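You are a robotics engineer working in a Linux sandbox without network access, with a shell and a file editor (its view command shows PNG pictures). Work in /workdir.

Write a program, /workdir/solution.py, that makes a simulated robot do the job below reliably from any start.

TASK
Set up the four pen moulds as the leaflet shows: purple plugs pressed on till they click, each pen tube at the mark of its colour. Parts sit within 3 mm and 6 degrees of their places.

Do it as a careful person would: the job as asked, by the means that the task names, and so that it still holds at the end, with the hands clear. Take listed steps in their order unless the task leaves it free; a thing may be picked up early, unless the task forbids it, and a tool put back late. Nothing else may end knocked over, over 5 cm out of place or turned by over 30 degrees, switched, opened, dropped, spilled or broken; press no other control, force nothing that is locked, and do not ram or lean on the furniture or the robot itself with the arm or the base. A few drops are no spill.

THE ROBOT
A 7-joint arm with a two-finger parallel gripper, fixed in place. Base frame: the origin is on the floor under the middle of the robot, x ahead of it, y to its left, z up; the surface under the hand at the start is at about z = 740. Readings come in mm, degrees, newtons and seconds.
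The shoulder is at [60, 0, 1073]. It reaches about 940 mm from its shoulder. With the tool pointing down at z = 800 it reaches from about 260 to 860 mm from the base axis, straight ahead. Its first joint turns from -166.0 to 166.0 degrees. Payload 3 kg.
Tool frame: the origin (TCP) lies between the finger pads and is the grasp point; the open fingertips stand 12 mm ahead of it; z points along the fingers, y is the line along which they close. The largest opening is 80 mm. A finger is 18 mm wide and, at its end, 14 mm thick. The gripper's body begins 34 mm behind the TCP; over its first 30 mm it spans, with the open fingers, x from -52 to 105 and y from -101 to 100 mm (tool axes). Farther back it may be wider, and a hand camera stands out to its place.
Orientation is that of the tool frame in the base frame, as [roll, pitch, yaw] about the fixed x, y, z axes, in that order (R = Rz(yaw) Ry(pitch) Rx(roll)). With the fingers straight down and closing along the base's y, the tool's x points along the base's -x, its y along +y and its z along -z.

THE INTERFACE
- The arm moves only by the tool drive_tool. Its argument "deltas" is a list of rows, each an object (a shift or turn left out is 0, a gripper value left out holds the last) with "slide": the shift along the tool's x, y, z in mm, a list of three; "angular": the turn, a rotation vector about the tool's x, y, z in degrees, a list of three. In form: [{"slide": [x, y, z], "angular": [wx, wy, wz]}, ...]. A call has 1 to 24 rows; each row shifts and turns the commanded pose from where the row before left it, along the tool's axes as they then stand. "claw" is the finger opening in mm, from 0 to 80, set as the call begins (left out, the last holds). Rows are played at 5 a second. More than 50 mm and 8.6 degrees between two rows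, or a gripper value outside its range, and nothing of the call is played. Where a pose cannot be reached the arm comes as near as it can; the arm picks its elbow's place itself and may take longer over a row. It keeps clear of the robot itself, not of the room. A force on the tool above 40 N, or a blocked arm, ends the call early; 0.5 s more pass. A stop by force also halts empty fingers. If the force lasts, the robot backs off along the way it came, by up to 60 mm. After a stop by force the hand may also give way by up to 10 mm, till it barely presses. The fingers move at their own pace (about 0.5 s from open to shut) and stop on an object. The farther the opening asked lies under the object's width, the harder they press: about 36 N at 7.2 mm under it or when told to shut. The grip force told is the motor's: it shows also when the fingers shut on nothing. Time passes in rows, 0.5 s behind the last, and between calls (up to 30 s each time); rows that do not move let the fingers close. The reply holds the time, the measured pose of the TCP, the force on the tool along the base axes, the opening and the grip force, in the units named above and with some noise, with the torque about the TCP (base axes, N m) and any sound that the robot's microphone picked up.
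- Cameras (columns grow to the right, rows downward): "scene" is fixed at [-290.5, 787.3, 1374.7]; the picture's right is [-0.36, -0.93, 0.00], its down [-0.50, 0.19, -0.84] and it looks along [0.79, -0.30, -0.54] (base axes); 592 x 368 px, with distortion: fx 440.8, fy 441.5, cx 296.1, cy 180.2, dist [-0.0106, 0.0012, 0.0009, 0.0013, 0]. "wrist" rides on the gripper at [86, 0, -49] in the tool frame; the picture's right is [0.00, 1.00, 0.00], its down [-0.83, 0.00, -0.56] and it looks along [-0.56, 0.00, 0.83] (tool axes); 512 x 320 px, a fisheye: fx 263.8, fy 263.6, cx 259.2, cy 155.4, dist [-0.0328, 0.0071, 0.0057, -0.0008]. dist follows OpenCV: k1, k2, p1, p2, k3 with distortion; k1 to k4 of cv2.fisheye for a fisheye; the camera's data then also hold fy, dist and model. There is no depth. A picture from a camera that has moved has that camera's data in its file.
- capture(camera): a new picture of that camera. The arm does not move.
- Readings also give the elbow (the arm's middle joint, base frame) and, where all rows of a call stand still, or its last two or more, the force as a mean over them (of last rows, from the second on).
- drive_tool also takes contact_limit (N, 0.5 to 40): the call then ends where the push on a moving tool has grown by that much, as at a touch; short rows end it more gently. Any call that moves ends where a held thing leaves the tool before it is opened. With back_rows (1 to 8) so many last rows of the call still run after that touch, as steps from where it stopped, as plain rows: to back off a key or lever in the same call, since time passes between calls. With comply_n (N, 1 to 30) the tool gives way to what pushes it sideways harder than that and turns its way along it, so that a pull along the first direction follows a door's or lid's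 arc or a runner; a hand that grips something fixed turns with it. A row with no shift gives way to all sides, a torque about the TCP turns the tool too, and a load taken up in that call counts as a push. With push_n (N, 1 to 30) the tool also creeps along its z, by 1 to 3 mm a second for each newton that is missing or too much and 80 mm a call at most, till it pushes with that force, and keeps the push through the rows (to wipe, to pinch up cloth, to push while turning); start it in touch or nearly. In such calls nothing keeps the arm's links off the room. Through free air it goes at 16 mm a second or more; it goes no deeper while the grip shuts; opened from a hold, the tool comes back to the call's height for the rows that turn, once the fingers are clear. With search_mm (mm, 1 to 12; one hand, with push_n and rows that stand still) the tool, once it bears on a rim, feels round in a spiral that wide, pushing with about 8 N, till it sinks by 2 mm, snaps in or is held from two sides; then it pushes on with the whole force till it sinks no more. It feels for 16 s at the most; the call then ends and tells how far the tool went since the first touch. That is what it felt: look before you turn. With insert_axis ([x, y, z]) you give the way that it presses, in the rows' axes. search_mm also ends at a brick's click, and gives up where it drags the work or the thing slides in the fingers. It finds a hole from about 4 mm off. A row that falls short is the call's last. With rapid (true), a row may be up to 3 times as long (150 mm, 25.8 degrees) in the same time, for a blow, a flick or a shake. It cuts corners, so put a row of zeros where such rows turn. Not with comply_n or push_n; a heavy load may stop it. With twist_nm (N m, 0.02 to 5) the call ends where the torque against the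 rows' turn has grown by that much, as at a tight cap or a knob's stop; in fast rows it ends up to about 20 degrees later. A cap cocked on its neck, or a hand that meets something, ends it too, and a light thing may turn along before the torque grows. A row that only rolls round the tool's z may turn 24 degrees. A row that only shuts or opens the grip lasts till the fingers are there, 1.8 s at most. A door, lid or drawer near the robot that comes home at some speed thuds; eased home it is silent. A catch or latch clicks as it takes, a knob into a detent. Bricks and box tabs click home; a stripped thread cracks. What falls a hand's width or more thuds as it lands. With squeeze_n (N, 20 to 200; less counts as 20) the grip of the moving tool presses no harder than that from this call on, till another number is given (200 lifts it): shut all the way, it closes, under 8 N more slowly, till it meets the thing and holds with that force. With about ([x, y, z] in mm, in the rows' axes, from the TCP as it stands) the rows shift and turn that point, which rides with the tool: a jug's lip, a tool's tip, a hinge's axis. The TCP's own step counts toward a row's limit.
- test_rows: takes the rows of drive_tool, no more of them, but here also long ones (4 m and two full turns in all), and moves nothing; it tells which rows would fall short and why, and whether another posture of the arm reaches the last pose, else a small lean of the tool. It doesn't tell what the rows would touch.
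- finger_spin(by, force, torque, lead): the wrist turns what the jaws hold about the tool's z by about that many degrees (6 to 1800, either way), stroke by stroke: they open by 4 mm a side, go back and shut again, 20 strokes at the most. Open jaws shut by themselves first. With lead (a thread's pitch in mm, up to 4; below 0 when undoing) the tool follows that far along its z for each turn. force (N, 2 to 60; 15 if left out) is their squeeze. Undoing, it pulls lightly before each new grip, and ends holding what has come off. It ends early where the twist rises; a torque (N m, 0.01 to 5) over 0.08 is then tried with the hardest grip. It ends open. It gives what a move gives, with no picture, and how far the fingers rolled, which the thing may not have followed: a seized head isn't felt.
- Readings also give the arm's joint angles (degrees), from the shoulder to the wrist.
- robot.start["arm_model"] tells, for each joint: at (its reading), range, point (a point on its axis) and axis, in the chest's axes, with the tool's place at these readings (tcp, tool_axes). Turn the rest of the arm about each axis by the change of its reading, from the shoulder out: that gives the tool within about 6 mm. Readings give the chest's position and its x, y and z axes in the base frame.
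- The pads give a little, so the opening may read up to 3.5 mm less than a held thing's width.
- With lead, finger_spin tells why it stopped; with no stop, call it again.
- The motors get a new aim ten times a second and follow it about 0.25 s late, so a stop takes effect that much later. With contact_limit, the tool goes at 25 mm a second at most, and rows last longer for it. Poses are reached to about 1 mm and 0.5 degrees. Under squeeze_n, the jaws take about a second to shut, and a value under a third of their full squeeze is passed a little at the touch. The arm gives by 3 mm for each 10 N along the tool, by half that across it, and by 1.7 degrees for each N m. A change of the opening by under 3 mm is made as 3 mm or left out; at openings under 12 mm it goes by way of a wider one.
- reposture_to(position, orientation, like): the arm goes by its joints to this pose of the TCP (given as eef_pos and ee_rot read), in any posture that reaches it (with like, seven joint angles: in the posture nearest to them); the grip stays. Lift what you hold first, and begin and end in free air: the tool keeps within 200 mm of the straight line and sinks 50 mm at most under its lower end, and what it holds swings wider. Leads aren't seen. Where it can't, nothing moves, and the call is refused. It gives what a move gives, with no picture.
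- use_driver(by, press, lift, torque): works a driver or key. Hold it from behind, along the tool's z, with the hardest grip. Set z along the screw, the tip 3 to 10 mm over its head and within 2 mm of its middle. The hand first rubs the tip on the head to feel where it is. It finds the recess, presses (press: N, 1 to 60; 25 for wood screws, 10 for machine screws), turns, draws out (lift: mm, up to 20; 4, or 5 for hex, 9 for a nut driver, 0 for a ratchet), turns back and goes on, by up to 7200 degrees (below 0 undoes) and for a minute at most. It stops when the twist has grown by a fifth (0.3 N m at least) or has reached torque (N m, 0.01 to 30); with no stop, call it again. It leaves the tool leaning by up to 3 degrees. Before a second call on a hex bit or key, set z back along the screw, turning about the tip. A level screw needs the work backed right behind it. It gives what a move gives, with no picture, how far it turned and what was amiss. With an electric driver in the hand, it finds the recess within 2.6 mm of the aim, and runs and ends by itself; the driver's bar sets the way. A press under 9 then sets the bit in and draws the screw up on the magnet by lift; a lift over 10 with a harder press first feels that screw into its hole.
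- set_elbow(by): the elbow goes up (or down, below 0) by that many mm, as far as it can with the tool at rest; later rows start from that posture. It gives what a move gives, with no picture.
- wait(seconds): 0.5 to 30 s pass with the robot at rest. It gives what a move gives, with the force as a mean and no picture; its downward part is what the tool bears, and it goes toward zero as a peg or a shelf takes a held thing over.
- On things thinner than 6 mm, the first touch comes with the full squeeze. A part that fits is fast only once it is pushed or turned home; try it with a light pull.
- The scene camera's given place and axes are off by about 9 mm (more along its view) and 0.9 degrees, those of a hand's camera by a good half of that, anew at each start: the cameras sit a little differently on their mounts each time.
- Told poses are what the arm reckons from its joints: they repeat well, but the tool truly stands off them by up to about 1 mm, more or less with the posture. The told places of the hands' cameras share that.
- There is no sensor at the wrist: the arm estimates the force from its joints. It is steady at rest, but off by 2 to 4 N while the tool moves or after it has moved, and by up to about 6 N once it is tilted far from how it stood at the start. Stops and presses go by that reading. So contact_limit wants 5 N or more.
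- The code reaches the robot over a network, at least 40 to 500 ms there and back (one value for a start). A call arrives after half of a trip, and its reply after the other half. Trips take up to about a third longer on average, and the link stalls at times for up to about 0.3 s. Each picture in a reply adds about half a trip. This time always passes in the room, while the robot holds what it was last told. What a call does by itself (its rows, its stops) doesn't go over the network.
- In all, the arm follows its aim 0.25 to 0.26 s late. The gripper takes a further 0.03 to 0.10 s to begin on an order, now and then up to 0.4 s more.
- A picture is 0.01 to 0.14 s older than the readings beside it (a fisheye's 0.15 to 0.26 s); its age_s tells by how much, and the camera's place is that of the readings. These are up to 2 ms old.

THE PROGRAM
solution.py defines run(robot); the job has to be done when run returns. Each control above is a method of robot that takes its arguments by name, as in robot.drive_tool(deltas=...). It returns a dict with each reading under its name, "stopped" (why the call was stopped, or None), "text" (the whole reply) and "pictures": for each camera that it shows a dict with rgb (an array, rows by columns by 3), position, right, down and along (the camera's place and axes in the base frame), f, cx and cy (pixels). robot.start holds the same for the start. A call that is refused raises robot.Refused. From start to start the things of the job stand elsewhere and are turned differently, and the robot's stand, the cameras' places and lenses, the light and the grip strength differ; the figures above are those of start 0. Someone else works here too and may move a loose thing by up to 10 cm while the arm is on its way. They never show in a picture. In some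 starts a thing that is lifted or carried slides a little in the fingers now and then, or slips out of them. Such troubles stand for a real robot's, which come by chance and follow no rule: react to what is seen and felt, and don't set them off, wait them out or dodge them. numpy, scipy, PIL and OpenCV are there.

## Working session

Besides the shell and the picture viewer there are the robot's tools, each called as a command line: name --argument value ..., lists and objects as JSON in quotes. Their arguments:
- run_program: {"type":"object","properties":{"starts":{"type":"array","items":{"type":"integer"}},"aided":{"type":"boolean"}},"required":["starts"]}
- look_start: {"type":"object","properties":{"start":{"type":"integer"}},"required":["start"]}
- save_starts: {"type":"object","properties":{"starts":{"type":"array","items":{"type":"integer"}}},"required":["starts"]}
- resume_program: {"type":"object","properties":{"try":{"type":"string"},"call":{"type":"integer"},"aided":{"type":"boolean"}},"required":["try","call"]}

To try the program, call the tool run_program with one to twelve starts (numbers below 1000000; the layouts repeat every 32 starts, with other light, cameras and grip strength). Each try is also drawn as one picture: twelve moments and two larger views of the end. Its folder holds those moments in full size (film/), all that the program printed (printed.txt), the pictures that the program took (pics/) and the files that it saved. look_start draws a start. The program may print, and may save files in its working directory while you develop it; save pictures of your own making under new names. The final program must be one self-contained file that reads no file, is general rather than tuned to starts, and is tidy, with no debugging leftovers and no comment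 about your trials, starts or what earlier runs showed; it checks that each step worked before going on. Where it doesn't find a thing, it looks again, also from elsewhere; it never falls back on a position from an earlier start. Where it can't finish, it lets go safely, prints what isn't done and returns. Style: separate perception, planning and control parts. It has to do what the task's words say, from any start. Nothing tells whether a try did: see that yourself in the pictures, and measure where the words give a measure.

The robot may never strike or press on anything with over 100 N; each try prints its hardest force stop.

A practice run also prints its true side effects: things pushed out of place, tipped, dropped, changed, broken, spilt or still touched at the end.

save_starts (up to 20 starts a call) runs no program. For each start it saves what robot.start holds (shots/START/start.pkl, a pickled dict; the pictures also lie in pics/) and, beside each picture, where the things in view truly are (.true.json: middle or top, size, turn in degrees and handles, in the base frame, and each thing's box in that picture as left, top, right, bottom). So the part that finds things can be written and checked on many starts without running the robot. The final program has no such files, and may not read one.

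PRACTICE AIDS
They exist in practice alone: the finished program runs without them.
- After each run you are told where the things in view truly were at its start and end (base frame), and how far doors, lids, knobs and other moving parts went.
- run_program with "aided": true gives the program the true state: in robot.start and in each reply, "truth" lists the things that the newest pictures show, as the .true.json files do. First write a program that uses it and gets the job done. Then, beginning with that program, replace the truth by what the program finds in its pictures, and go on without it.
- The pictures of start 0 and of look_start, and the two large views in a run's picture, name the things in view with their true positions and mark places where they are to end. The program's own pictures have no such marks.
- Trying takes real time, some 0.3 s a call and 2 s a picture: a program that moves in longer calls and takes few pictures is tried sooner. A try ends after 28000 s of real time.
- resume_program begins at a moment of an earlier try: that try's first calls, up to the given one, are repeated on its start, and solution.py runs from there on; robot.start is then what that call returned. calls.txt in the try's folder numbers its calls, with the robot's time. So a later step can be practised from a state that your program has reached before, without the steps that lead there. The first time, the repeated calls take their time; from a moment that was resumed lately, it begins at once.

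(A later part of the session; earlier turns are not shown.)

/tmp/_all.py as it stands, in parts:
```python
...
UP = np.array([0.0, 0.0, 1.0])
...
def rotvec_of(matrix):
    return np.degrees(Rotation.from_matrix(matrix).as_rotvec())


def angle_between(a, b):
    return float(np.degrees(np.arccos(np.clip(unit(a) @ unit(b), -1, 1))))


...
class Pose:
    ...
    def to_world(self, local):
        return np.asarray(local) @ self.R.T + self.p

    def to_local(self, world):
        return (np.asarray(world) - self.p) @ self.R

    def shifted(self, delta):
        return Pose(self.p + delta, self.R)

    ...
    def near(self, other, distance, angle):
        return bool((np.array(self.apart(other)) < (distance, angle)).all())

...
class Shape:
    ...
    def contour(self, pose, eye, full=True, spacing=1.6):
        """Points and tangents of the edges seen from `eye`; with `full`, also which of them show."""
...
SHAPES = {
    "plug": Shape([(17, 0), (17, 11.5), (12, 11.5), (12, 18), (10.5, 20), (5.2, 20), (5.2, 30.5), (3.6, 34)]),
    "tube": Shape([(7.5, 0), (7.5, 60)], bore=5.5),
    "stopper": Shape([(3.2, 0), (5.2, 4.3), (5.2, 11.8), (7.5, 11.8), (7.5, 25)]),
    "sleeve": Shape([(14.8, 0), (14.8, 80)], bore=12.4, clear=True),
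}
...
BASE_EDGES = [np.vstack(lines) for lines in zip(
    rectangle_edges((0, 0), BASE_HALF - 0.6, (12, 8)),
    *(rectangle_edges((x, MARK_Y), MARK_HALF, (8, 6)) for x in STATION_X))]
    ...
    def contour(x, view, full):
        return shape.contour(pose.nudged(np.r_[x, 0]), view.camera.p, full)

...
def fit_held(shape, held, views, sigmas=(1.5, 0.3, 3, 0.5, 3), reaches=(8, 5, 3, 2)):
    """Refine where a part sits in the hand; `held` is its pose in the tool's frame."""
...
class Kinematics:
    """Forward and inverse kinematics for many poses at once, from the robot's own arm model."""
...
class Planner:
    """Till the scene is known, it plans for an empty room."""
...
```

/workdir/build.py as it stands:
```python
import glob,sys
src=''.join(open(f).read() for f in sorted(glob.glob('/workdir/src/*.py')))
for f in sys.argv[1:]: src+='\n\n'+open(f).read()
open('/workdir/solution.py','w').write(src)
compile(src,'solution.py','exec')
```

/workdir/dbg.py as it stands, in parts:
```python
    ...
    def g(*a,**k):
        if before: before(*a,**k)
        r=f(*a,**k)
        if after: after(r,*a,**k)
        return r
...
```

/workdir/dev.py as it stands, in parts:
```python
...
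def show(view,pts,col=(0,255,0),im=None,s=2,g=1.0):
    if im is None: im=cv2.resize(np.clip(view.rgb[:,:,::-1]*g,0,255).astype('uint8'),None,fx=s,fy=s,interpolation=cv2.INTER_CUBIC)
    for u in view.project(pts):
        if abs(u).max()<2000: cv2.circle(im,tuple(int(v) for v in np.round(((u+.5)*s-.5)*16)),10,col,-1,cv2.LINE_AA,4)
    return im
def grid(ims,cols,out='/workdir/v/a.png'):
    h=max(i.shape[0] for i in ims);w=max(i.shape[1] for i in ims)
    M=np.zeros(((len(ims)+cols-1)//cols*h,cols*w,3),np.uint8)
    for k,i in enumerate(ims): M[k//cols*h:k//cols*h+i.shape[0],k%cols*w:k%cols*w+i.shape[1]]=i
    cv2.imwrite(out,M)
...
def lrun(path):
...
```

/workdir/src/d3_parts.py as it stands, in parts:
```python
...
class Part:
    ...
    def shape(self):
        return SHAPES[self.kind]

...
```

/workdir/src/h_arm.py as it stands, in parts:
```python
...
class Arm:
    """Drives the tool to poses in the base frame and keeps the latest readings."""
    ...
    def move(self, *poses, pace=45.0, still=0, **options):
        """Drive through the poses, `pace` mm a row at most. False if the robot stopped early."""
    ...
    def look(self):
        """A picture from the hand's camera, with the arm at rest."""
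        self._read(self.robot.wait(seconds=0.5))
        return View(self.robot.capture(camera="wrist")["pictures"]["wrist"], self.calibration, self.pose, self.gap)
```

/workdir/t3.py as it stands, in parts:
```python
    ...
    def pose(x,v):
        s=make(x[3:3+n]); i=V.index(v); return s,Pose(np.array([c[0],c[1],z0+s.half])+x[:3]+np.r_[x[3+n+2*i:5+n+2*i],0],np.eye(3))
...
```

```bash
cd /workdir; for r in runs/013_*; do echo == $r; grep 'TASK\|TROUBLE\|stopped\|STOCK\|REPOS\|posture\|thud' $r/log.txt | cut -c7-200; done
```

```text
== runs/013_start19
c58 STOCK v10 pl0.97 pl0.86 pl0.84 pl0.84 tu0.64 tu0.82 tu0.65 tu0.66 st0.97 st0.84 st0.75 st0.61 sl1.33 sl1.04 sl0.84 sl0.76
c58 TASK plug tilt 0 at [-73. 154.] r586 -> 0 slant 0 lean 0/0 cost 0.0+0.0+0.1 open 32
c91 TASK plug tilt 0 at [ 26. 242.] r694 -> 1 slant 0 lean 0/0 cost 0.0+0.0+0.1 open 32
c124 TASK plug tilt 0 at [ 58. 127.] r717 -> 2 slant 0 lean 0/0 cost 0.0+0.0+0.1 open 32
c157 TASK plug tilt 119 at [-142.  215.] r524 -> None slant 97 lean 22/49 cost 0.1+0.2+1.9 open 44
c158    posture [ 79.   5. -23. 148. -39.   8.  57.] [ 36.   5.  19. 147. -48.  11.  63.]
c167 TROUBLE the fingers have missed the plug
c175    posture [ 56.   3.   0. 144.  -0.  33. -53.] [ 19.   4.  37. 144.  -4.  33. -50.]
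c177 TASK plug tilt 119 at [-142.  212.] r523 -> None slant 97 lean 22/49 cost 0.1+0.3+1.9 open 44
c178    posture [ 75.   4. -18. 146. -45.  14.  73.] [ 29.   5.  27. 145. -53.  17.  79.]
c187 TROUBLE the fingers have missed the plug
c189    posture [ 64.   4.   0. 143.  -0.  33.  65.] [ 10.   6.  54. 143.  -9.  34.  72.]
c192    posture [ 59.  12.   0. 129.   2.  55.   4.] [  4.  21.  56. 128. -18.  57.  19.]
c195    posture [ 55.   3.   0. 144.  -0.  33. -53.] [-23.  14.  76. 143. -24.  36. -36.]
c197 TASK plug tilt 119 at [-143.  212.] r522 -> None slant 97 lean 22/49 cost 0.1+0.3+1.9 open 44
c198    posture [ 74.   4. -18. 146. -45.  14.  74.] [  3.   7.  53. 145. -58.  19.  82.]
c207 TROUBLE the fingers have missed the plug
c209    posture [ 64.   4.   0. 143.  -0.  33.  65.] [ -4.  10.  66. 142. -16.  35.  77.]
c212    posture [ 59.  11.   0. 129.   2.  55.   4.] [ -5.  28.  66. 127. -27.  60.  26.]
c215    posture [ 55.   3.   0. 144.  -0.  33. -53.] [-30.  32.  83. 141. -47.  46. -20.]
c217 TASK plug tilt 119 at [-143.  212.] r522 -> None slant 97 lean 22/49 cost 0.1+0.3+1.9 open 44
c218    posture [ 74.   4. -18. 146. -45.  15.  74.] [ -7.  10.  63. 144. -62.  22.  85.]
c228 TROUBLE the fingers have missed the plug
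c230    posture [ 64.   4.   0. 143.  -0.  33.  65.] [-12.  16.  74. 142. -26.  37.  84.]
c233    posture [ 59.  11.   0. 129.   2.  55.   4.] [-11.  36.  73. 127. -36.  64.  31.]
c236    posture [ 55.   3.   0. 144.  -0.  33. -53.] [-32.  44.  86. 140. -59.  55. -13.]
c238 TASK plug tilt 119 at [-141.  218.] r525 -> None slant 97 lean 22/49 cost 0.1+0.2+1.9 open 44
c239    posture [ 78.   5. -22. 147. -39.   9.  57.] [-16.  17.  71. 143. -71.  22.  79.]
c248 TROUBLE the fingers have missed the plug
c250    posture [ 65.   4.   0. 142.  -0.  33.  65.] [-15.  22.  77. 140. -35.  40.  90.]
c253    posture [ 60.  12.   0. 128.   2.  55.   4.] [-12.  42.  76. 126. -41.  67.  35.]
c256    posture [ 56.   3.   0. 144.  -0.  33. -53.] [-31.  51.  87. 138. -64.  60. -10.]
c258 TASK plug tilt 119 at [-141.  219.] r525 -> None slant 97 lean 22/49 cost 0.1+0.2+1.9 open 44
c259    posture [ 78.   5. -21. 148. -39.   8.  56.] [-23.  28.  79. 142. -79.  32.  81.]
c268 TROUBLE the fingers have missed the plug
c270    posture [ 65.   4.   0. 142.  -0.  33.  65.] [-17.  30.  80. 139. -45.  44.  97.]
c273    posture [ 60.  12.   0. 128.   2.  55.   4.] [-14.  48.  79. 124. -47.  72.  39.]
c276    posture [ 56.   3.   0. 144.  -0.  33. -53.] [-31.  59.  88. 138. -69.  66.  -8.]
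c278 TASK plug tilt 119 at [-142.  215.] r523 -> None slant 97 lean 22/49 cost 0.1+0.2+1.9 open 44
c279    posture [ 80.   4. -23. 147. -43.  12.  67.] [-26.  38.  84. 142. -85.  44.  90.]
c288 TROUBLE the fingers have missed the plug
c290    posture [ 64.   4.   0. 143.  -0.  33.  65.] [-20.  39.  83. 139. -54.  51. 102.]
c293    posture [ 60.  12.   0. 128.   2.  55.   4.] [-15.  55.  82. 124. -52.  77.  42.]
c296    posture [ 56.   3.   0. 144.  -0.  33. -53.] [-32.  68.  90. 138. -74.  74.  -6.]
c298 TASK plug tilt 119 at [-142.  216.] r524 -> None slant 97 lean 22/49 cost 0.1+0.2+1.9 open 44
c299    posture [ 79.   4. -22. 147. -43.  12.  67.] [-27.  50.  87. 142. -91.  55.  91.]
c308 TROUBLE the fingers have missed the plug
c310    posture [ 65.   4.   0. 143.  -0.  33.  65.] [-21.  49.  86. 138. -62.  58. 108.]
c313    posture [ 60.  12.   0. 128.   2.  55.   4.] [-16.  63.  85. 124. -58.  82.  45.]
c316    posture [ 56.   3.   0. 144.  -0.  33. -53.] [-31.  76.  92. 137. -79.  81.  -4.]
c318 TASK plug tilt 119 at [-142.  218.] r524 -> None slant -75 lean 46/27 cost 0.1+0.6+1.6 open 44
c320    posture [ 152.   46.  -72.  152.   30.   -3. -147.] [ 19.   6.  46. 144. -95.  39. -61.]
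c329 TROUBLE the fingers have missed the plug
== runs/013_start30
c58 STOCK v10 pl0.85 pl0.85 pl0.79 pl0.76 tu0.58 tu0.71 tu0.67 tu0.62 st0.95 st0.81 st0.81 st0.77 sl1.13 sl0.80 sl0.76 sl0.73
c58 TASK plug tilt 0 at [-96. 202.] r562 -> 0 slant 0 lean 0/4 cost 0.0+0.0+0.1 open 32
c88 TASK plug tilt 0 at [-12. 247.] r652 -> 1 slant 0 lean 0/4 cost 0.0+0.0+0.1 open 32
c119 TASK plug tilt 0 at [ 52. 247.] r715 -> 2 slant 0 lean 0/4 cost 0.0+0.2+0.1 open 32
c150 TASK plug tilt 0 at [ 59. 187.] r715 -> 3 slant 0 lean 0/4 cost 0.0+0.0+0.1 open 32
c194 TASK yellow tube tilt 0 at [-50. 344.] r638 -> 1 slant 0 lean 0/4 cost 0.0+0.0+-0.0 open 25
c220 TASK red tube tilt 0 at [ 19. 333.] r701 -> 0 slant 0 lean 0/4 cost 0.0+0.0+0.0 open 25
c258 TROUBLE the red tube has not stayed at its place
c300 STOCK v75 tu0.65 tu0.64 st1.02 st0.82 st0.81 st0.74 sl1.08 sl0.77 sl0.76 sl0.74
c300 TASK green tube tilt 0 at [ 52. 313.] r728 -> 2 slant 0 lean 0/4 cost 0.0+0.0+-0.0 open 25
c336 TASK blue tube tilt 89 at [-133.  308.] r547 -> 3 slant 67 lean 22/64 cost 0.0+0.2+0.8 open 25
c366 TASK None
c423 STOCK v110 st1.08 st0.91 st0.76 st0.74 sl0.92 sl0.92 sl0.85 sl0.72
c423 TROUBLE no tube could be taken
c423 TASK None
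c456 STOCK v121 st0.97 st0.81 st0.80 st0.77 sl1.15 sl0.78 sl0.74 sl0.71
c456 TROUBLE no tube could be taken
c456 TASK None
c513 STOCK v140 st1.02 st0.92 st0.76 st0.73 sl0.94 sl0.94 sl0.85 sl0.72
c513 TROUBLE no tube could be taken
c513 TASK None
c546 STOCK v151 st1.02 st0.82 st0.81 st0.78 sl1.08 sl0.78 sl0.74 sl0.72
c546 TROUBLE no tube could be taken
c546 TASK None
c565    posture [14. 41.  0. 75. -0. 65. 49.] [ 39.  47. -37.  74.  28.  69.  36.]
c592    posture [ 1. 32.  0. 90. -0. 59. 16.] [ 37.  42. -47.  88.  32.  65.  -1.]
c595    posture [ 19.   9.   0. 124.  -0.  47.  35.] [ 76.  18. -58. 123.  20.  49.  21.]
c598    posture [ 45.   1.   0. 135.  -0.  44.  60.] [100.   2. -55. 135.   2.  44.  58.]
c601    posture [ 70.   9.   0. 124.  -0.  47.  85.] [112.  13. -42. 124.  11.  48.  78.]
c603 STOCK v170 st1.06 st0.88 st0.76 st0.74 sl0.98 sl0.93 sl0.89 sl0.68
c603 TROUBLE no tube could be taken
c603 TASK None
c607    posture [ 56.   3.   0. 128.   3.  64.   9.] [ 95.   4. -39. 128.   6.  64.   7.]
c610    posture [ 34.   3.  -0. 128.  -3.  64.  -9.] [ 80.   4. -47. 128.   0.  64. -12.]
c613    posture [ 15.  14.  -0. 113.  -8.  66. -26.] [ 63.  22. -53. 113.  10.  66. -40.]
c616    posture [  1.  36.  -0.  80. -11.  75. -41.] [ 32.  45. -45.  80.  19.  77. -57.]
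c619    posture [ 12.  53.  -0.  49.  -6.  88. -32.] [ 29.  58. -38.  48.  23.  90. -42.]
c622    posture [14. 41.  0. 75. -0. 65. 49.] [ 46.  52. -50.  73.  40.  72.  31.]
c625    posture [ 25.  46.  -0.  62.  -4.  84. -19.] [ 46.  51. -37.  61.  22.  86. -31.]
c628    posture [42. 35.  0. 80. -1. 77. -3.] [ 68.  40. -36.  79.  21.  80. -15.]
c636 STOCK v181 st1.02 st0.84 st0.78 st0.77 sl1.10 sl0.81 sl0.77 sl0.70
c636 TROUBLE no tube could be taken
c636 TASK None
c643    posture [ 34.   3.  -0. 128.  -3.  64.  -9.] [ 84.   4. -50. 128.   1.  63. -12.]
c646    posture [ 15.  14.  -0. 113.  -8.  66. -26.] [ 63.  22. -52. 113.  10.  66. -39.]
c649    posture [  1.  36.  -0.  80. -11.  75. -41.] [ 32.  44. -45.  80.  18.  76. -56.]
c652    posture [ 12.  53.  -0.  49.  -6.  88. -32.] [ 29.  59. -37.  48.  24.  90. -42.]
c655    posture [14. 41.  0. 75. -0. 65. 49.] [ 45.  51. -48.  73.  38.  71.  32.]
c658    posture [ 25.  46.  -0.  62.  -4.  84. -19.] [ 46.  51. -36.  61.  22.  86. -30.]
c661    posture [42. 35.  0. 80. -1. 77. -3.] [ 67.  40. -35.  80.  20.  80. -14.]
c676    posture [ 23.   7.   0. 127.  -0.  46. -82.] [ 66.  10. -43. 127.   9.  47. -88.]
c679    posture [   4.   27.    0.   97.   -0.   56. -101.] [  38.   34.  -40.   97.   24.   59. -116.]
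c682    posture [ 1. 32.  0. 90. -0. 59. 16.] [ 43.  48. -57.  87.  42.  69.  -6.]
c685    posture [ 19.   9.   0. 124.  -0.  47.  35.] [ 88.  29. -73. 122.  35.  54.  11.]
c688    posture [ 45.   1.   0. 135.  -0.  44.  60.] [131.  24. -87. 133.  31.  50.  37.]
c691    posture [ 70.   9.   0. 124.  -0.  47.  86.] [140.  30. -74. 122.  36.  55.  61.]
c693 STOCK v200 st1.03 st0.88 st0.75 st0.71 sl0.99 sl0.99 sl0.94 sl0.72
c693 TROUBLE no tube could be taken
c693 TASK None
c694    posture [ 75.  14.   0. 113.   8.  66.  26.] [126.  23. -55. 112.  27.  71.  13.]
c697    posture [ 56.   3.   0. 128.   3.  64.   9.] [124.   8. -69. 128.  12.  65.   3.]
c700    posture [ 34.   3.  -0. 128.  -3.  64.  -9.] [109.  12. -76. 128.   9.  64. -19.]
c703    posture [ 15.  14.  -0. 113.  -8.  66. -26.] [ 72.  28. -63. 113.  18.  68. -45.]
c706    posture [  1.  36.  -0.  80. -11.  75. -41.] [ 37.  48. -52.  80.  25.  78. -60.]
c709    posture [ 12.  53.  -0.  49.  -6.  88. -32.] [ 32.  60. -44.  48.  29.  91. -44.]
c712    posture [14. 41.  0. 75. -0. 65. 49.] [ 49.  55. -56.  72.  45.  75.  29.]
c715    posture [ 25.  46.  -0.  62.  -4.  84. -19.] [ 49.  54. -43.  60.  28.  88. -33.]
c718    posture [42. 35.  0. 80. -1. 77. -3.] [ 73.  44. -44.  79.  27.  82. -18.]
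c721    posture [60. 41.  0. 70.  3. 81. 15.] [ 86.  48. -40.  69.  30.  85.   2.]
c726 STOCK v211 st1.00 st0.79 st0.78 st0.77 sl1.06 sl0.82 sl0.76 sl0.73
c726 TROUBLE no tube could be taken
c726 TASK None
c727    posture [ 75.  14.   0. 113.   8.  66.  26.] [114.  18. -41. 113.  20.  69.  18.]
c730    posture [ 56.   3.   0. 128.   3.  64.   9.] [104.   4. -48. 128.   7.  64.   7.]
c733    posture [ 34.   3.  -0. 128.  -3.  64.  -9.] [ 93.   6. -60. 128.   2.  64. -14.]
c736    posture [ 15.  14.  -0. 113.  -8.  66. -26.] [ 68.  25. -58. 113.  14.  67. -42.]
c739    posture [  1.  36.  -0.  80. -11.  75. -41.] [ 35.  47. -50.  79.  23.  78. -59.]
c742    posture [ 12.  53.  -0.  49.  -6.  88. -32.] [ 30.  59. -40.  49.  26.  90. -43.]
c745    posture [14. 41.  0. 75. -0. 65. 49.] [ 48.  54. -53.  73.  42.  73.  30.]
c748    posture [ 25.  46.  -0.  62.  -4.  84. -19.] [ 47.  52. -40.  60.  25.  87. -31.]
c751    posture [42. 35.  0. 80. -1. 77. -3.] [ 71.  42. -41.  79.  25.  81. -17.]
c754    posture [60. 41.  0. 70.  3. 81. 15.] [ 83.  46. -35.  69.  27.  85.   4.]
c763    posture [ 49.   1.   0. 134.  -0.  44. -55.] [ 86.   2. -36. 135.   2.  44. -57.]
c766    posture [ 23.   7.   0. 127.  -0.  46. -82.] [ 71.  10. -48. 127.  11.  47. -89.]
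c769    posture [   4.   27.    0.   97.   -0.   56. -101.] [  40.   35.  -43.   96.   27.   60. -117.]
c772    posture [ 1. 32.  0. 90. -0. 59. 16.] [ 45.  49. -60.  87.  44.  69.  -7.]
c775    posture [ 19.   9.   0. 124.  -0.  47.  35.] [ 91.  34. -76. 122.  40.  56.   8.]
c778    posture [ 45.   1.   0. 135.  -0.  44.  60.] [131.  31. -88. 132.  40.  54.  32.]
c781    posture [ 70.   9.   0. 124.  -0.  47.  86.] [141.  33. -75. 121.  39.  57.  59.]
c783 STOCK v230 st1.06 st0.89 st0.75 st0.71 sl0.99 sl0.96 sl0.92 sl0.70
c783 TROUBLE no tube could be taken
== runs/013_start8
c59 STOCK v10 pl0.87 pl0.86 pl0.82 pl0.79 tu0.75 tu0.81 tu0.60 tu0.60 st1.06 st0.87 st0.72 st0.70 sl1.12 sl0.77 sl0.74 sl0.69
c59 TASK plug tilt 0 at [-60. 192.] r667 -> 0 slant 0 lean 0/0 cost 0.0+0.0+0.1 open 32
c90 TASK plug tilt 0 at [-12. 247.] r735 -> 1 slant 0 lean 0/0 cost 0.0+0.0+0.1 open 32
c121 TASK plug tilt 0 at [ 62. 106.] r748 -> 2 slant 0 lean 0/0 cost 0.0+0.0+0.1 open 32
c122    posture [  66.   40.    0.   83.   -0.   57. -144.] [  39.   47.   36.   82.  -30.   61. -129.]
c153 TASK plug tilt 0 at [ 52. 247.] r791 -> 3 slant 0 lean 0/0 cost 0.0+0.2+0.1 open 32
c196 TASK yellow tube tilt 0 at [ -7. 355.] r796 -> 1 slant 0 lean 0/0 cost 0.0+0.0+-0.0 open 25
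c223 TASK green tube tilt 0 at [ 76. 315.] r845 -> 2 slant -15 lean 15/15 cost 0.0+0.1+0.1 open 25
c255 TASK red tube tilt 0 at [ 52. 378.] r858 -> 0 slant -15 lean 15/15 cost 0.0+0.2+0.1 open 25
c268    posture [ 66.  19.   0. 117.  21.  32. -56.] [ 30.  23.  37. 118.  -3.  30. -40.]
c301 TASK blue tube tilt 89 at [-131.  303.] r666 -> 3 slant -45 lean 45/45 cost 0.0+0.4+0.4 open 25
c302    posture [105.  25. -13. 117. -77.  28. -63.] [ 71.  27.  24. 116. -89.  40. -61.]
c315    posture [  41.   14.    1.  126.   77.   45. -125.] [   6.   17.   37.  127.   70.   37. -123.]
c338 TASK stopper tilt 0 at [ -86. -304.] r602 -> 0 slant 0 lean 0/0 cost 0.1+0.2+-0.0 open 25
c364 TASK stopper tilt 0 at [ 123. -154.] r780 -> 1 slant 0 lean 0/0 cost 0.1+0.0+-0.0 open 25
c390 TASK stopper tilt 90 at [ -31. -441.] r708 -> 2 slant 75 lean 15/74 cost 0.2+0.1+1.6 open 25
c415 TASK stopper tilt 90 at [-151.  -69.] r506 -> 3 slant -75 lean 15/75 cost 0.2+0.1+1.2 open 25
c454 TASK sleeve tilt 0 at [ -33. -342.] r665 -> 0 slant 0 lean 0/0 cost 0.0+0.0+-0.0 open 39
c479 TASK sleeve tilt 89 at [-156. -394.] r576 -> 1 slant -52 lean 37/52 cost 0.0+0.3+1.1 open 39
c512 TASK sleeve tilt 89 at [ 153. -365.] r848 -> 2 slant -52 lean 37/52 cost 0.0+0.3+0.7 open 39
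c526    posture [  43.   21.    0.  112.   60.   66. -128.] [  -8.   35.   58.  115.   31.   49. -112.]
c545 TASK sleeve tilt 89 at [-149. -249.] r525 -> 3 slant -52 lean 37/52 cost 0.0+0.3+0.6 open 39
c558    posture [  38.   18.    0.  120.   67.   58. -128.] [   1.   22.   41.  121.   55.   47. -122.]
```

```bash
cd /workdir && grep -v posture runs/013_start19/log.txt | sed -n '/c157 TASK/,/c197 TASK/p' | cut -c7-150; grep ' gap [0-9.]*$' runs/013_start19/log.txt | grep -v held | cut -c7-40 | tr '\n' ' '; echo; grep -v posture runs/013_start30/log.txt | sed -n '/c220 TASK/,/c258 TROUBLE/p' | cut -c7-150; grep 'feel\|push' runs/013_start30/log.txt | head -14| cut -c7-150
cat > t23.py <<'E'
from dev import *
# usage: run  view indices : overlay of the scene's parts
d,view,scene=lrun(sys.argv[1]); ims=[]
for i in map(int,sys.argv[2:]):
    v=view(i); sc=scene(i); im=show(v,sc.base.to_world(BASE_EDGES[0]),(255,0,0),s=1.25)
    for p in sc.parts:
        c=p.shape.contour(p.pose,v.camera.p,spacing=4); show(v,c[0][c[2]],(0,255,0),im,s=1.25)
    if v.grip: c=SHAPES[v.grip.kind].contour(v.tool@v.grip.held,v.camera.p,spacing=3); show(v,c[0][c[2]],(0,255,255),im,s=1.25)
    cv2.putText(im,'%d %s'%(i,v.o['name']),(5,15),0,.5,(255,255,255)); ims.append(im)
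grid(ims,2)
E
```

```text
c157 TASK plug tilt 119 at [-142.  215.] r524 -> None slant 97 lean 22/49 cost 0.1+0.2+1.9 open 44
c163    again v38 plug 1.19 [-0.8  1.2 -0.4] tilt 120 err [-0.3 -0.3 -0.8] tilt 120
c164    settle [0.3 0.  0.7] aim [0. 0. 0.]
c165    feel [0.4 0.5 1.1] F [ 0.  -0.3  0.8] ang 0.3
c166    gap 20.7
c167 TROUBLE the fingers have missed the plug
c177    again v41 plug 1.07 [ 2.  -3.6  0.2] tilt 120 err [ 0.7 -0.9 -0.6] tilt 120
c177 TASK plug tilt 119 at [-142.  212.] r523 -> None slant 97 lean 22/49 cost 0.1+0.3+1.9 open 44
c183    again v43 plug 1.18 [-0.4  0.5 -0.2] tilt 120 err [ 0.4 -0.3 -0.8] tilt 120
c184    settle [ 0.3 -0.6  0.6] aim [0. 0. 0.]
c185    feel [-1.  -0.8  1.1] F [-0.2  0.1  1.6] ang 0.2
c186    gap 20.4
c187 TROUBLE the fingers have missed the plug
c197    again v46 plug 1.06 [ 0.4 -0.9  0.1] tilt 120 err [ 0.7 -0.2 -0.7] tilt 120
c197 TASK plug tilt 119 at [-143.  212.] r522 -> None slant 97 lean 22/49 cost 0.1+0.3+1.9 open 44
c67    gap 22.5 c100    gap 22.2 c133    gap 22.5 c166    gap 20.7 c186    gap 20.4 c206    gap 20.7 c227    gap 20.4 c247    gap 20.7 c267    gap 21.0 c287    gap 21.0 c307    gap 21.0 c328    gap 20.1 
c220 TASK red tube tilt 0 at [ 19. 333.] r701 -> 0 slant 0 lean 0/4 cost 0.0+0.0+0.0 open 25
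c226    again v53 red tube 0.87 [ 0.   0.3 -0.1] tilt 0 err [-0.   0.4 -0.4] tilt 0
c227    settle [-0.3  0.8 -0.4] aim [0. 0. 0.]
c228    feel [-0.3  0.5 -0.7] F [1.1 2.5 1.2] ang 0.3
c229    gap 15.0
c232    held v54 [-2.6 -0.2  2.3] turn [-0.2  1.8  0. ] 0.87 gap 15.0
c236    held v55 [ 0.3  0.  -0.6] turn [-0.2 -0.2  0. ] 0.69 gap 14.7
c236    base v55 [-0.6 -0.2  0.   0.   0.   0.1] 0.97 95
c239    held v56 [-0.1  0.2 -0.3] turn [0.  0.2 0. ] 0.74 gap 14.7
c239    base v56 [0.4 0.3 0.  0.  0.  0.2] 0.81 68
c241    settle [ 0.6 -0.2 -0. ] aim [0. 0. 0.]
c242    feel [1.2 0.3 1.1] F [2.4 2.1 3.3] ang 0.6
c246    height v57 tube 0 None 1
c249    base v58 [-0.1  0.1  0.5 -0.4 -0.6  0. ] 0.73 132
c249    height v58 tube 0 None 1
c258    base v61 [-0.4 -0.8 -0.4  0.4  0.7 -0.3] 0.89 365
c258    height v61 tube 0 None 3
c258 TROUBLE the red tube has not stayed at its place
c67    feel [0.4 0.3 0.3] F [0.7 1.  2.6] ang 0.1
c79    feel [-0.1 -0.5  2.9] F [2.1 0.5 1.1] ang 0.1
c83    push went 1.4 side [0.1 0.4] F [-3.4 -6.2 19.4]
c96    feel [ 0.3 -0.6  0.8] F [0.4 1.2 1.1] ang 0.4
c109    feel [-0.4  0.   0.9] F [0.8 0.4 1.1] ang 0.2
c114    push went 1.1 side [ 0.  -0.4] F [-5.9 -4.6 22.3]
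c127    feel [0.1 0.2 0.5] F [ 1.2  0.6 -0.5] ang 0.2
c139    feel [0.4 0.4 1. ] F [-1.5  1.2  1. ] ang 0.3
c145    push went 2.3 side [0.6 0.4] F [-6.8 -3.3 23.4]
c160    feel [ 0.4 -0.2 -0. ] F [1.1 1.  0.1] ang 0.3
c173    feel [-0.3 -0.  -0.1] F [0.1 1.9 0.5] ang 0.2
c180    push went 4.4 side [1.1 1. ] F [-2.9 -1.  21.7]
c203    feel [ 0.4  0.2 -0.9] F [-0.3  2.1  0.7] ang 0.2
c216    feel [0.5 0.5 0.3] F [ 1.2  2.8 -0.1] ang 0.4
```

```bash
cd /workdir && python3 t23.py runs/013_start30 54 57 58 59 60 61 && cp v/a.png v/b.png && python3 t23.py runs/013_start19 37 38 39 40
```

```text
(no output)
```

View /workdir/v/b.png

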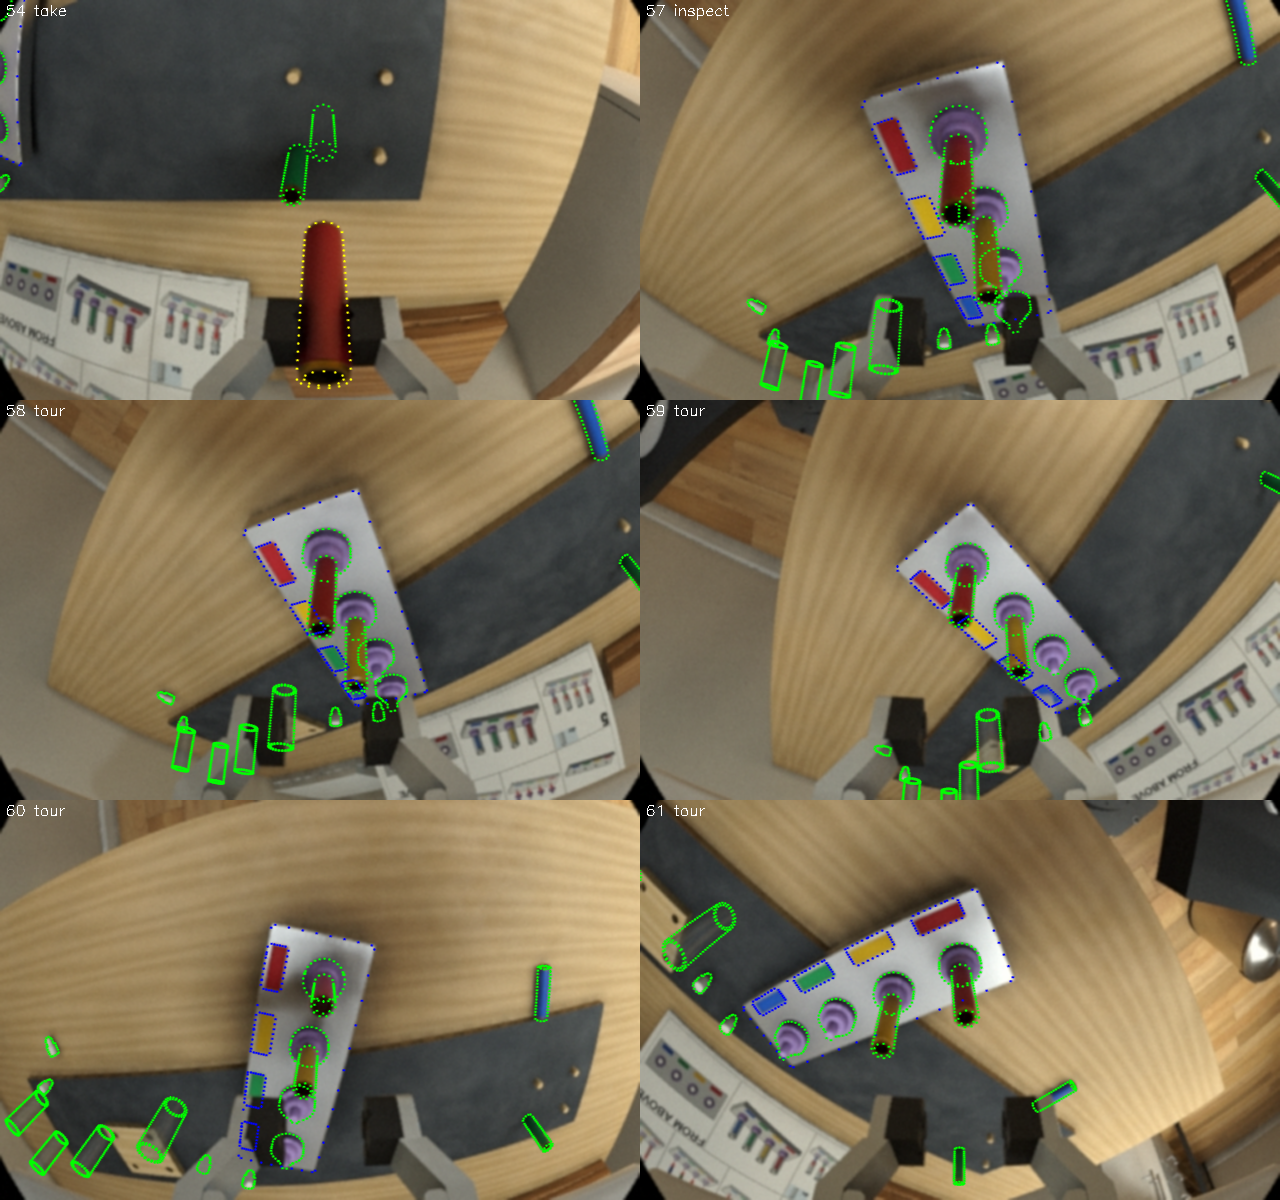

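View /workdir/v/a.png

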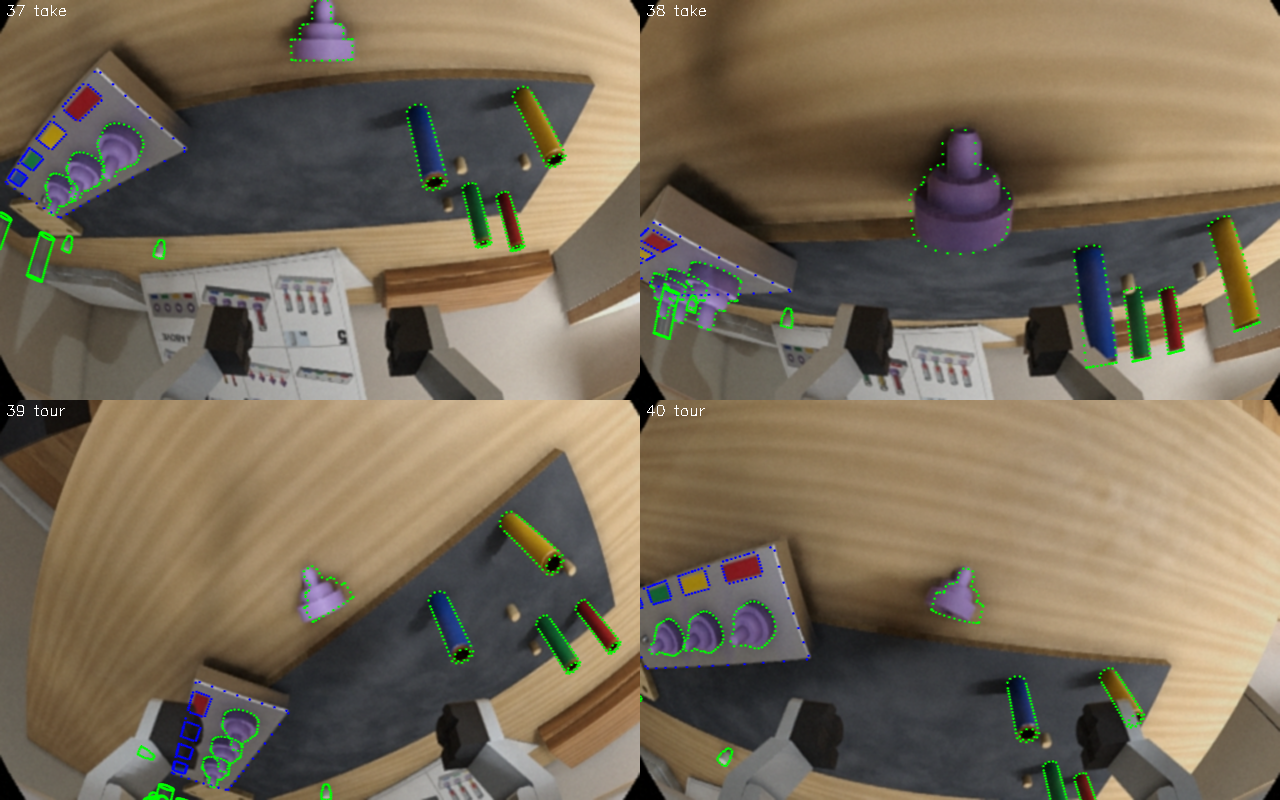

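```bash
cd /workdir && cat > x3.py <<'E'
def run(robot):
    arm=Arm(robot,Planner(Kinematics(robot.start))); ims=[]
    def snap():
        arm.look(); r=robot.capture(camera='wrist'); ims.append(r['pictures']['wrist']['rgb'][:,:,::-1])
        T=[t for t in r['truth'] if t['name']=='foot plug']; t=min(T,key=lambda t:np.linalg.norm(t['centre']-arm.pose.p))
        print(arm.gap,arm.force,arm.pose.to_local(np.array(t['centre'])).round(1),t['tilt'],t['yaw'])
    snap()
    for c in (34,29,24,0):
        arm.move(claw=c,still=3); snap()
    arm.move(arm.aim.shifted(60*UP),pace=15); snap()
    cv2.imwrite('m.png',np.vstack([np.hstack(ims[:3]),np.hstack(ims[3:])]))
E
python3 build.py x3.py
cat > t24.py <<'E'
from dev import *
NAME={'plug':'foot plug','tube':'pen tube','stopper':'top stopper','sleeve':'clear sleeve'}
for r in sys.argv[1:]:
    d,view,scene=lrun(r)
    for i,o in enumerate(d['views']):
        if o['grip'] and o['truth']:
            v=view(i); g=v.grip; c=(v.tool@g.held).p
            T=[t for t in o['truth'] if t['name']==NAME[g.kind]]
            if not T: continue
            t=min(T,key=lambda t:np.linalg.norm(t['centre']-c)); e=v.tool.to_local(np.array(t['centre'],float))-g.held.p
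            H,f=fit_held(SHAPES[g.kind],g.held,[v])
            if np.linalg.norm(e)<20 and (np.linalg.norm(e)>1.3 or not H.near(g.held,1.5,2.5)): print(r[-7:],i,g.kind,'slant %d'%g.slant,'true',e.round(1),'tilt %d/%d'%(t['tilt'],angle_between((v.tool@g.held).axis,UP)),'fit',(H.p-g.held.p).round(1),rotvec_of(g.held.R.T@H.R).round(1),round(f.support,2))
E
python3 t24.py runs/013_start30 runs/013_start8
```

```text
start30 22 plug slant 0 true [0.5 0.4 1.4] tilt 4/4 fit [-0.6  0.2  1.6] [0.1 1.  0. ] 0.96
start30 23 plug slant 0 true [-0.   0.1  0.8] tilt 4/4 fit [-0.3  0.2  1.6] [-0.   0.4  0. ] 0.93
start30 33 plug slant 0 true [-0.6  0.4 -0.1] tilt 0/0 fit [-1.3  0.2  0.8] [0.3 1.  0. ] 0.96
start30 49 tube slant 0 true [-0.2  0.1 -0.4] tilt 4/4 fit [-2.4  0.   1.1] [-0.1  1.   0. ] 0.84
start30 50 tube slant -1 true [ 2.1  0.3 -1.4] tilt 5/4 fit [-0.7  0.3  0.5] [-0.  -0.1 -0. ] 0.85
start30 54 tube slant 0 true [ 0.3  0.5 -0.4] tilt 0/0 fit [-2.6 -0.2  2.3] [-0.2  1.8  0. ] 0.87
start30 55 tube slant -1 true [ 3.3  0.6 -3.1] tilt 6/4 fit [ 0.3  0.  -0.6] [-0.2 -0.2  0. ] 0.69
start30 56 tube slant -1 true [ 3.  0. -2.] tilt 6/4 fit [-0.1  0.2 -0.3] [0.  0.2 0. ] 0.74
start30 78 tube slant 0 true [ 0.3  0.6 -0.1] tilt 0/0 fit [-2.8 -0.1  2. ] [-0.3  2.3 -0. ] 0.85
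start30 79 tube slant -2 true [ 3.5  0.9 -2.6] tilt 7/4 fit [ 1.1  0.1 -0.5] [-0.3 -0.6  0. ] 0.65
start30 80 tube slant -2 true [ 3.  -0.1 -2.6] tilt 7/4 fit [ 0.4 -0.  -0.1] [-0.2 -0.4 -0. ] 0.8
start30 86 tube slant 67 true [ 1.5  0.2 -0.8] tilt 90/90 fit [-0.2  0.4  0.5] [-0.   0.6  0. ] 0.78
start30 87 tube slant 67 true [ 0.2 -0.  -1.3] tilt 4/4 fit [-0.5  0.3  0.3] [-0.1  0.5  0. ] 0.94
_start8 22 plug slant 0 true [-1.3  0.4  0. ] tilt 0/0 fit [-0.5  0.5  1.2] [0. 1. 0.] 0.94
_start8 23 plug slant 0 true [-1.4  0.8  0.2] tilt 0/0 fit [-0.2  0.2  0.8] [-0.1 -0.3  0. ] 0.96
_start8 27 plug slant 0 true [-0.2  0.9 -1.1] tilt 0/0 fit [-0.5  0.2  0.4] [ 0.   1.1 -0. ] 0.97
_start8 29 plug slant 0 true [-1.1  0.9 -0.3] tilt 0/0 fit [-0.3  0.   0.2] [-0.1 -0.2 -0. ] 0.94
_start8 39 plug slant 0 true [-0.5  1.6  0.5] tilt 0/0 fit [-0.6  0.2  2.1] [-0.   0.4  0. ] 0.96
_start8 40 plug slant 0 true [-0.3  0.5 -1.3] tilt 1/0 fit [-0.2  0.4 -0.2] [ 0.1  0.3 -0. ] 0.97
_start8 48 tube slant 0 true [ 0.1  0.8 -0.2] tilt 0/0 fit [-2.4 -0.1  1.8] [-0.4  0.1  0. ] 0.82
_start8 49 tube slant 0 true [ 1.3  0.8 -1.4] tilt 0/0 fit [ 1.9  0.5 -1.5] [-0.1 -0.5  0. ] 0.85
_start8 50 tube slant 0 true [-0.5  0.5 -0.1] tilt 0/0 fit [-1.3  0.2  1.3] [-0.2  0.9  0. ] 0.85
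_start8 51 tube slant 0 true [ 1.   1.  -1.6] tilt 1/0 fit [-0.3  0.1  0.1] [-0.2  0.4 -0. ] 0.85
_start8 55 tube slant -15 true [ 0.6  1.3 -0. ] tilt 0/0 fit [-0.3  0.6  1.1] [0.2 0.5 0. ] 0.72
_start8 56 tube slant -15 true [-0.1  0.6 -0.5] tilt 0/0 fit [-1.5  0.   1.6] [-0.1  0.4  0. ] 0.81
_start8 57 tube slant -15 true [ 1.1  0.5 -1.6] tilt 1/0 fit [ 0.  -0.   0.4] [-0.2  1.8 -0. ] 0.72
_start8 61 tube slant -15 true [ 0.4  0.3 -0.9] tilt 0/0 fit [-2.1 -0.2  2. ] [-0.4  2.   0. ] 0.88
_start8 62 tube slant -17 true [ 1.1  0.5 -2.5] tilt 3/0 fit [ 0.6 -0.  -0.3] [-0.2  0.3 -0. ] 0.67
_start8 63 tube slant -17 true [ 1.3  0.7 -2.8] tilt 2/0 fit [-1.9 -0.1  0.7] [-0.2 -0.4  0. ] 0.77
_start8 67 tube slant -45 true [ 1.3 -1.1  0.1] tilt 90/89 fit [-0.9 -0.2  2.4] [-0.7  4.8  0. ] 0.75
_start8 68 tube slant -49 true [ 1.6 -0.2 -0.6] tilt 5/0 fit [ 2.2  0.  -0.6] [-0.3 -3.6 -0. ] 0.75
_start8 69 tube slant -46 true [-1.  -0.2 -0.3] tilt 2/0 fit [-0.2 -0.1  0. ] [-0.3 -3.1  0. ] 0.75
_start8 70 tube slant -43 true [-0.4 -0.1  0.1] tilt 1/0 fit [ 0.3 -0.4 -0.6] [-0.4 -2.7 -0. ] 0.85
_start8 78 stopper slant 0 true [-1.6  0.8 -0.7] tilt 1/0 fit [-0.6  0.   0.5] [-0.  -0.8  0. ] 0.94
_start8 79 stopper slant 0 true [-1.   0.8 -0.9] tilt 1/0 fit [-0.4 -0.   0.9] [-0.  -0.7  0. ] 0.9
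_start8 83 stopper slant 0 true [-1.7  1.3 -0.1] tilt 0/0 fit [-0.9  0.2  0.6] [ 0.1 -2.1  0. ] 0.88
_start8 84 stopper slant 0 true [-2.1  1.3 -0.9] tilt 0/0 fit [-0.8  0.3  0.6] [ 0.1 -1.1  0. ] 0.95
_start8 85 stopper slant 0 true [-2.3  1.1 -0.5] tilt 0/0 fit [-0.6  0.2  0.3] [ 0.1 -1.  -0. ] 0.94
_start8 89 stopper slant 75 true [-1.4 -0.6 -0. ] tilt 91/90 fit [-0.2  0.   0.2] [ 0.  -0.2  0. ] 0.65
_start8 90 stopper slant 75 true [1.  0.7 1.1] tilt 1/0 fit [-1.3  0.   1.6] [-0.   0.3 -0. ] 0.96
_start8 91 stopper slant 74 true [ 1.3  0.5 -1. ] tilt 1/0 fit [-0.8  0.1 -0.1] [-0.  -0.1 -0. ] 0.74
_start8 96 stopper slant -75 true [-2.2 -0.5  0.4] tilt 1/0 fit [-1.2  0.1  1.3] [ 0.1  2.7 -0. ] 0.83
_start8 97 stopper slant -75 true [-2.2 -0.3  0.7] tilt 1/0 fit [-0.1  0.1  0.6] [ 0.1  1.2 -0. ] 0.68
_start8 107 sleeve slant 0 true [-1.7  0.1 -0.1] tilt 0/0 fit [-1.7 -0.2  0.8] [0.4 1.3 0. ] 0.59
_start8 113 sleeve slant -52 true [-2.4  0.5  2.4] tilt 176/0 fit [-1.2  0.2  2.4] [ 0.1 -3.7 -0. ] 0.62
_start8 120 sleeve slant -52 true [ 0.1 -1.4  1.1] tilt 90/90 fit [-0.5 -0.6  1.3] [-1.   0.2 -0. ] 0.67
_start8 121 sleeve slant -52 true [-0.5 -1.2  1.2] tilt 179/0 fit [ 0.1 -0.4  1.2] [-0.9  0.   0. ] 0.57
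_start8 122 sleeve slant -52 true [-0.8 -0.9  1.3] tilt 179/0 fit [-0.  -0.3  1.4] [-0.8 -0.5 -0. ] 0.58
```

resume_program --try "013_start19" --call 165 --aided true

```text
start 19: the program crashed; ended at 259 s after 0 calls; force stops 0; side effects: none; picture: runs/014_start19/film.png
truly, at the start (base frame, mm): pen mould base middle [520.0, 297.0, 767.0], turned -27.0 degrees; pen tube middle [327.0, 678.0, 782.0], turned -45.0 degrees; top stopper middle [852.0, 44.0, 747.0], turned -131.0 degrees; clear sleeve middle [889.0, 32.0, 755.0], turned 37.0 degrees; pen tube middle [249.0, 561.0, 782.0], turned -104.0 degrees; top stopper middle [617.0, 144.0, 747.0], turned 138.0 degrees; clear sleeve middle [758.0, 119.0, 792.0], turned -158.0 degrees; pen tube middle [343.0, 632.0, 782.0], turned 99.0 degrees; top stopper middle [694.0, 428.0, 752.0], turned 70.0 degrees; clear sleeve middle [840.0, 223.0, 792.0], turned -139.0 degrees; pen tube middle [316.0, 516.0, 782.0], turned -65.0 degrees; top stopper middle [789.0, 277.0, 764.0], turned 170.0 degrees; clear sleeve middle [831.0, 128.0, 792.0], turned -161.0 degrees; foot plug middle [306.0, 427.0, 752.0], turned -90.0 degrees; foot plug middle [397.0, 432.0, 769.0], turned -149.0 degrees; foot plug middle [405.0, 565.0, 769.0], turned 102.0 degrees
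truly, at the end (base frame, mm): pen mould base middle [520.0, 297.0, 767.0], turned -27.0 degrees; pen tube middle [327.0, 678.0, 782.0], turned -45.0 degrees; top stopper middle [852.0, 44.0, 747.0], turned -131.0 degrees; clear sleeve middle [889.0, 32.0, 755.0], turned 37.0 degrees; pen tube middle [249.0, 561.0, 782.0], turned -104.0 degrees; clear sleeve middle [758.0, 119.0, 792.0], turned -158.0 degrees; pen tube middle [344.0, 632.0, 782.0], turned 99.0 degrees; top stopper middle [694.0, 428.0, 752.0], turned 70.0 degrees; clear sleeve middle [841.0, 223.0, 792.0], turned -139.0 degrees; pen tube middle [316.0, 516.0, 782.0], turned -65.0 degrees; top stopper middle [790.0, 277.0, 764.0], turned 170.0 degrees; clear sleeve middle [831.0, 128.0, 792.0], turned -161.0 degrees; foot plug middle [306.0, 427.0, 752.0], turned -90.0 degrees; foot plug middle [441.0, 346.0, 791.0], turned 138.0 degrees; foot plug middle [496.0, 318.0, 791.0], turned 31.0 degrees; foot plug middle [551.0, 290.0, 791.0], turned 145.0 degrees
Traceback (most recent call last):
  File "solution.py", line 2045, in run
    arm=Arm(robot,Planner(Kinematics(robot.start))); ims=[]
  File "solution.py", line 1525, in __init__
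    self.camera = self.pose.inverse() @ View(robot.start["pictures"]["wrist"], self.calibration).told
                                             ~~~~~~~~~~~~~~~~~~~~~~~^^^^^^^^^
KeyError: 'wrist'
```

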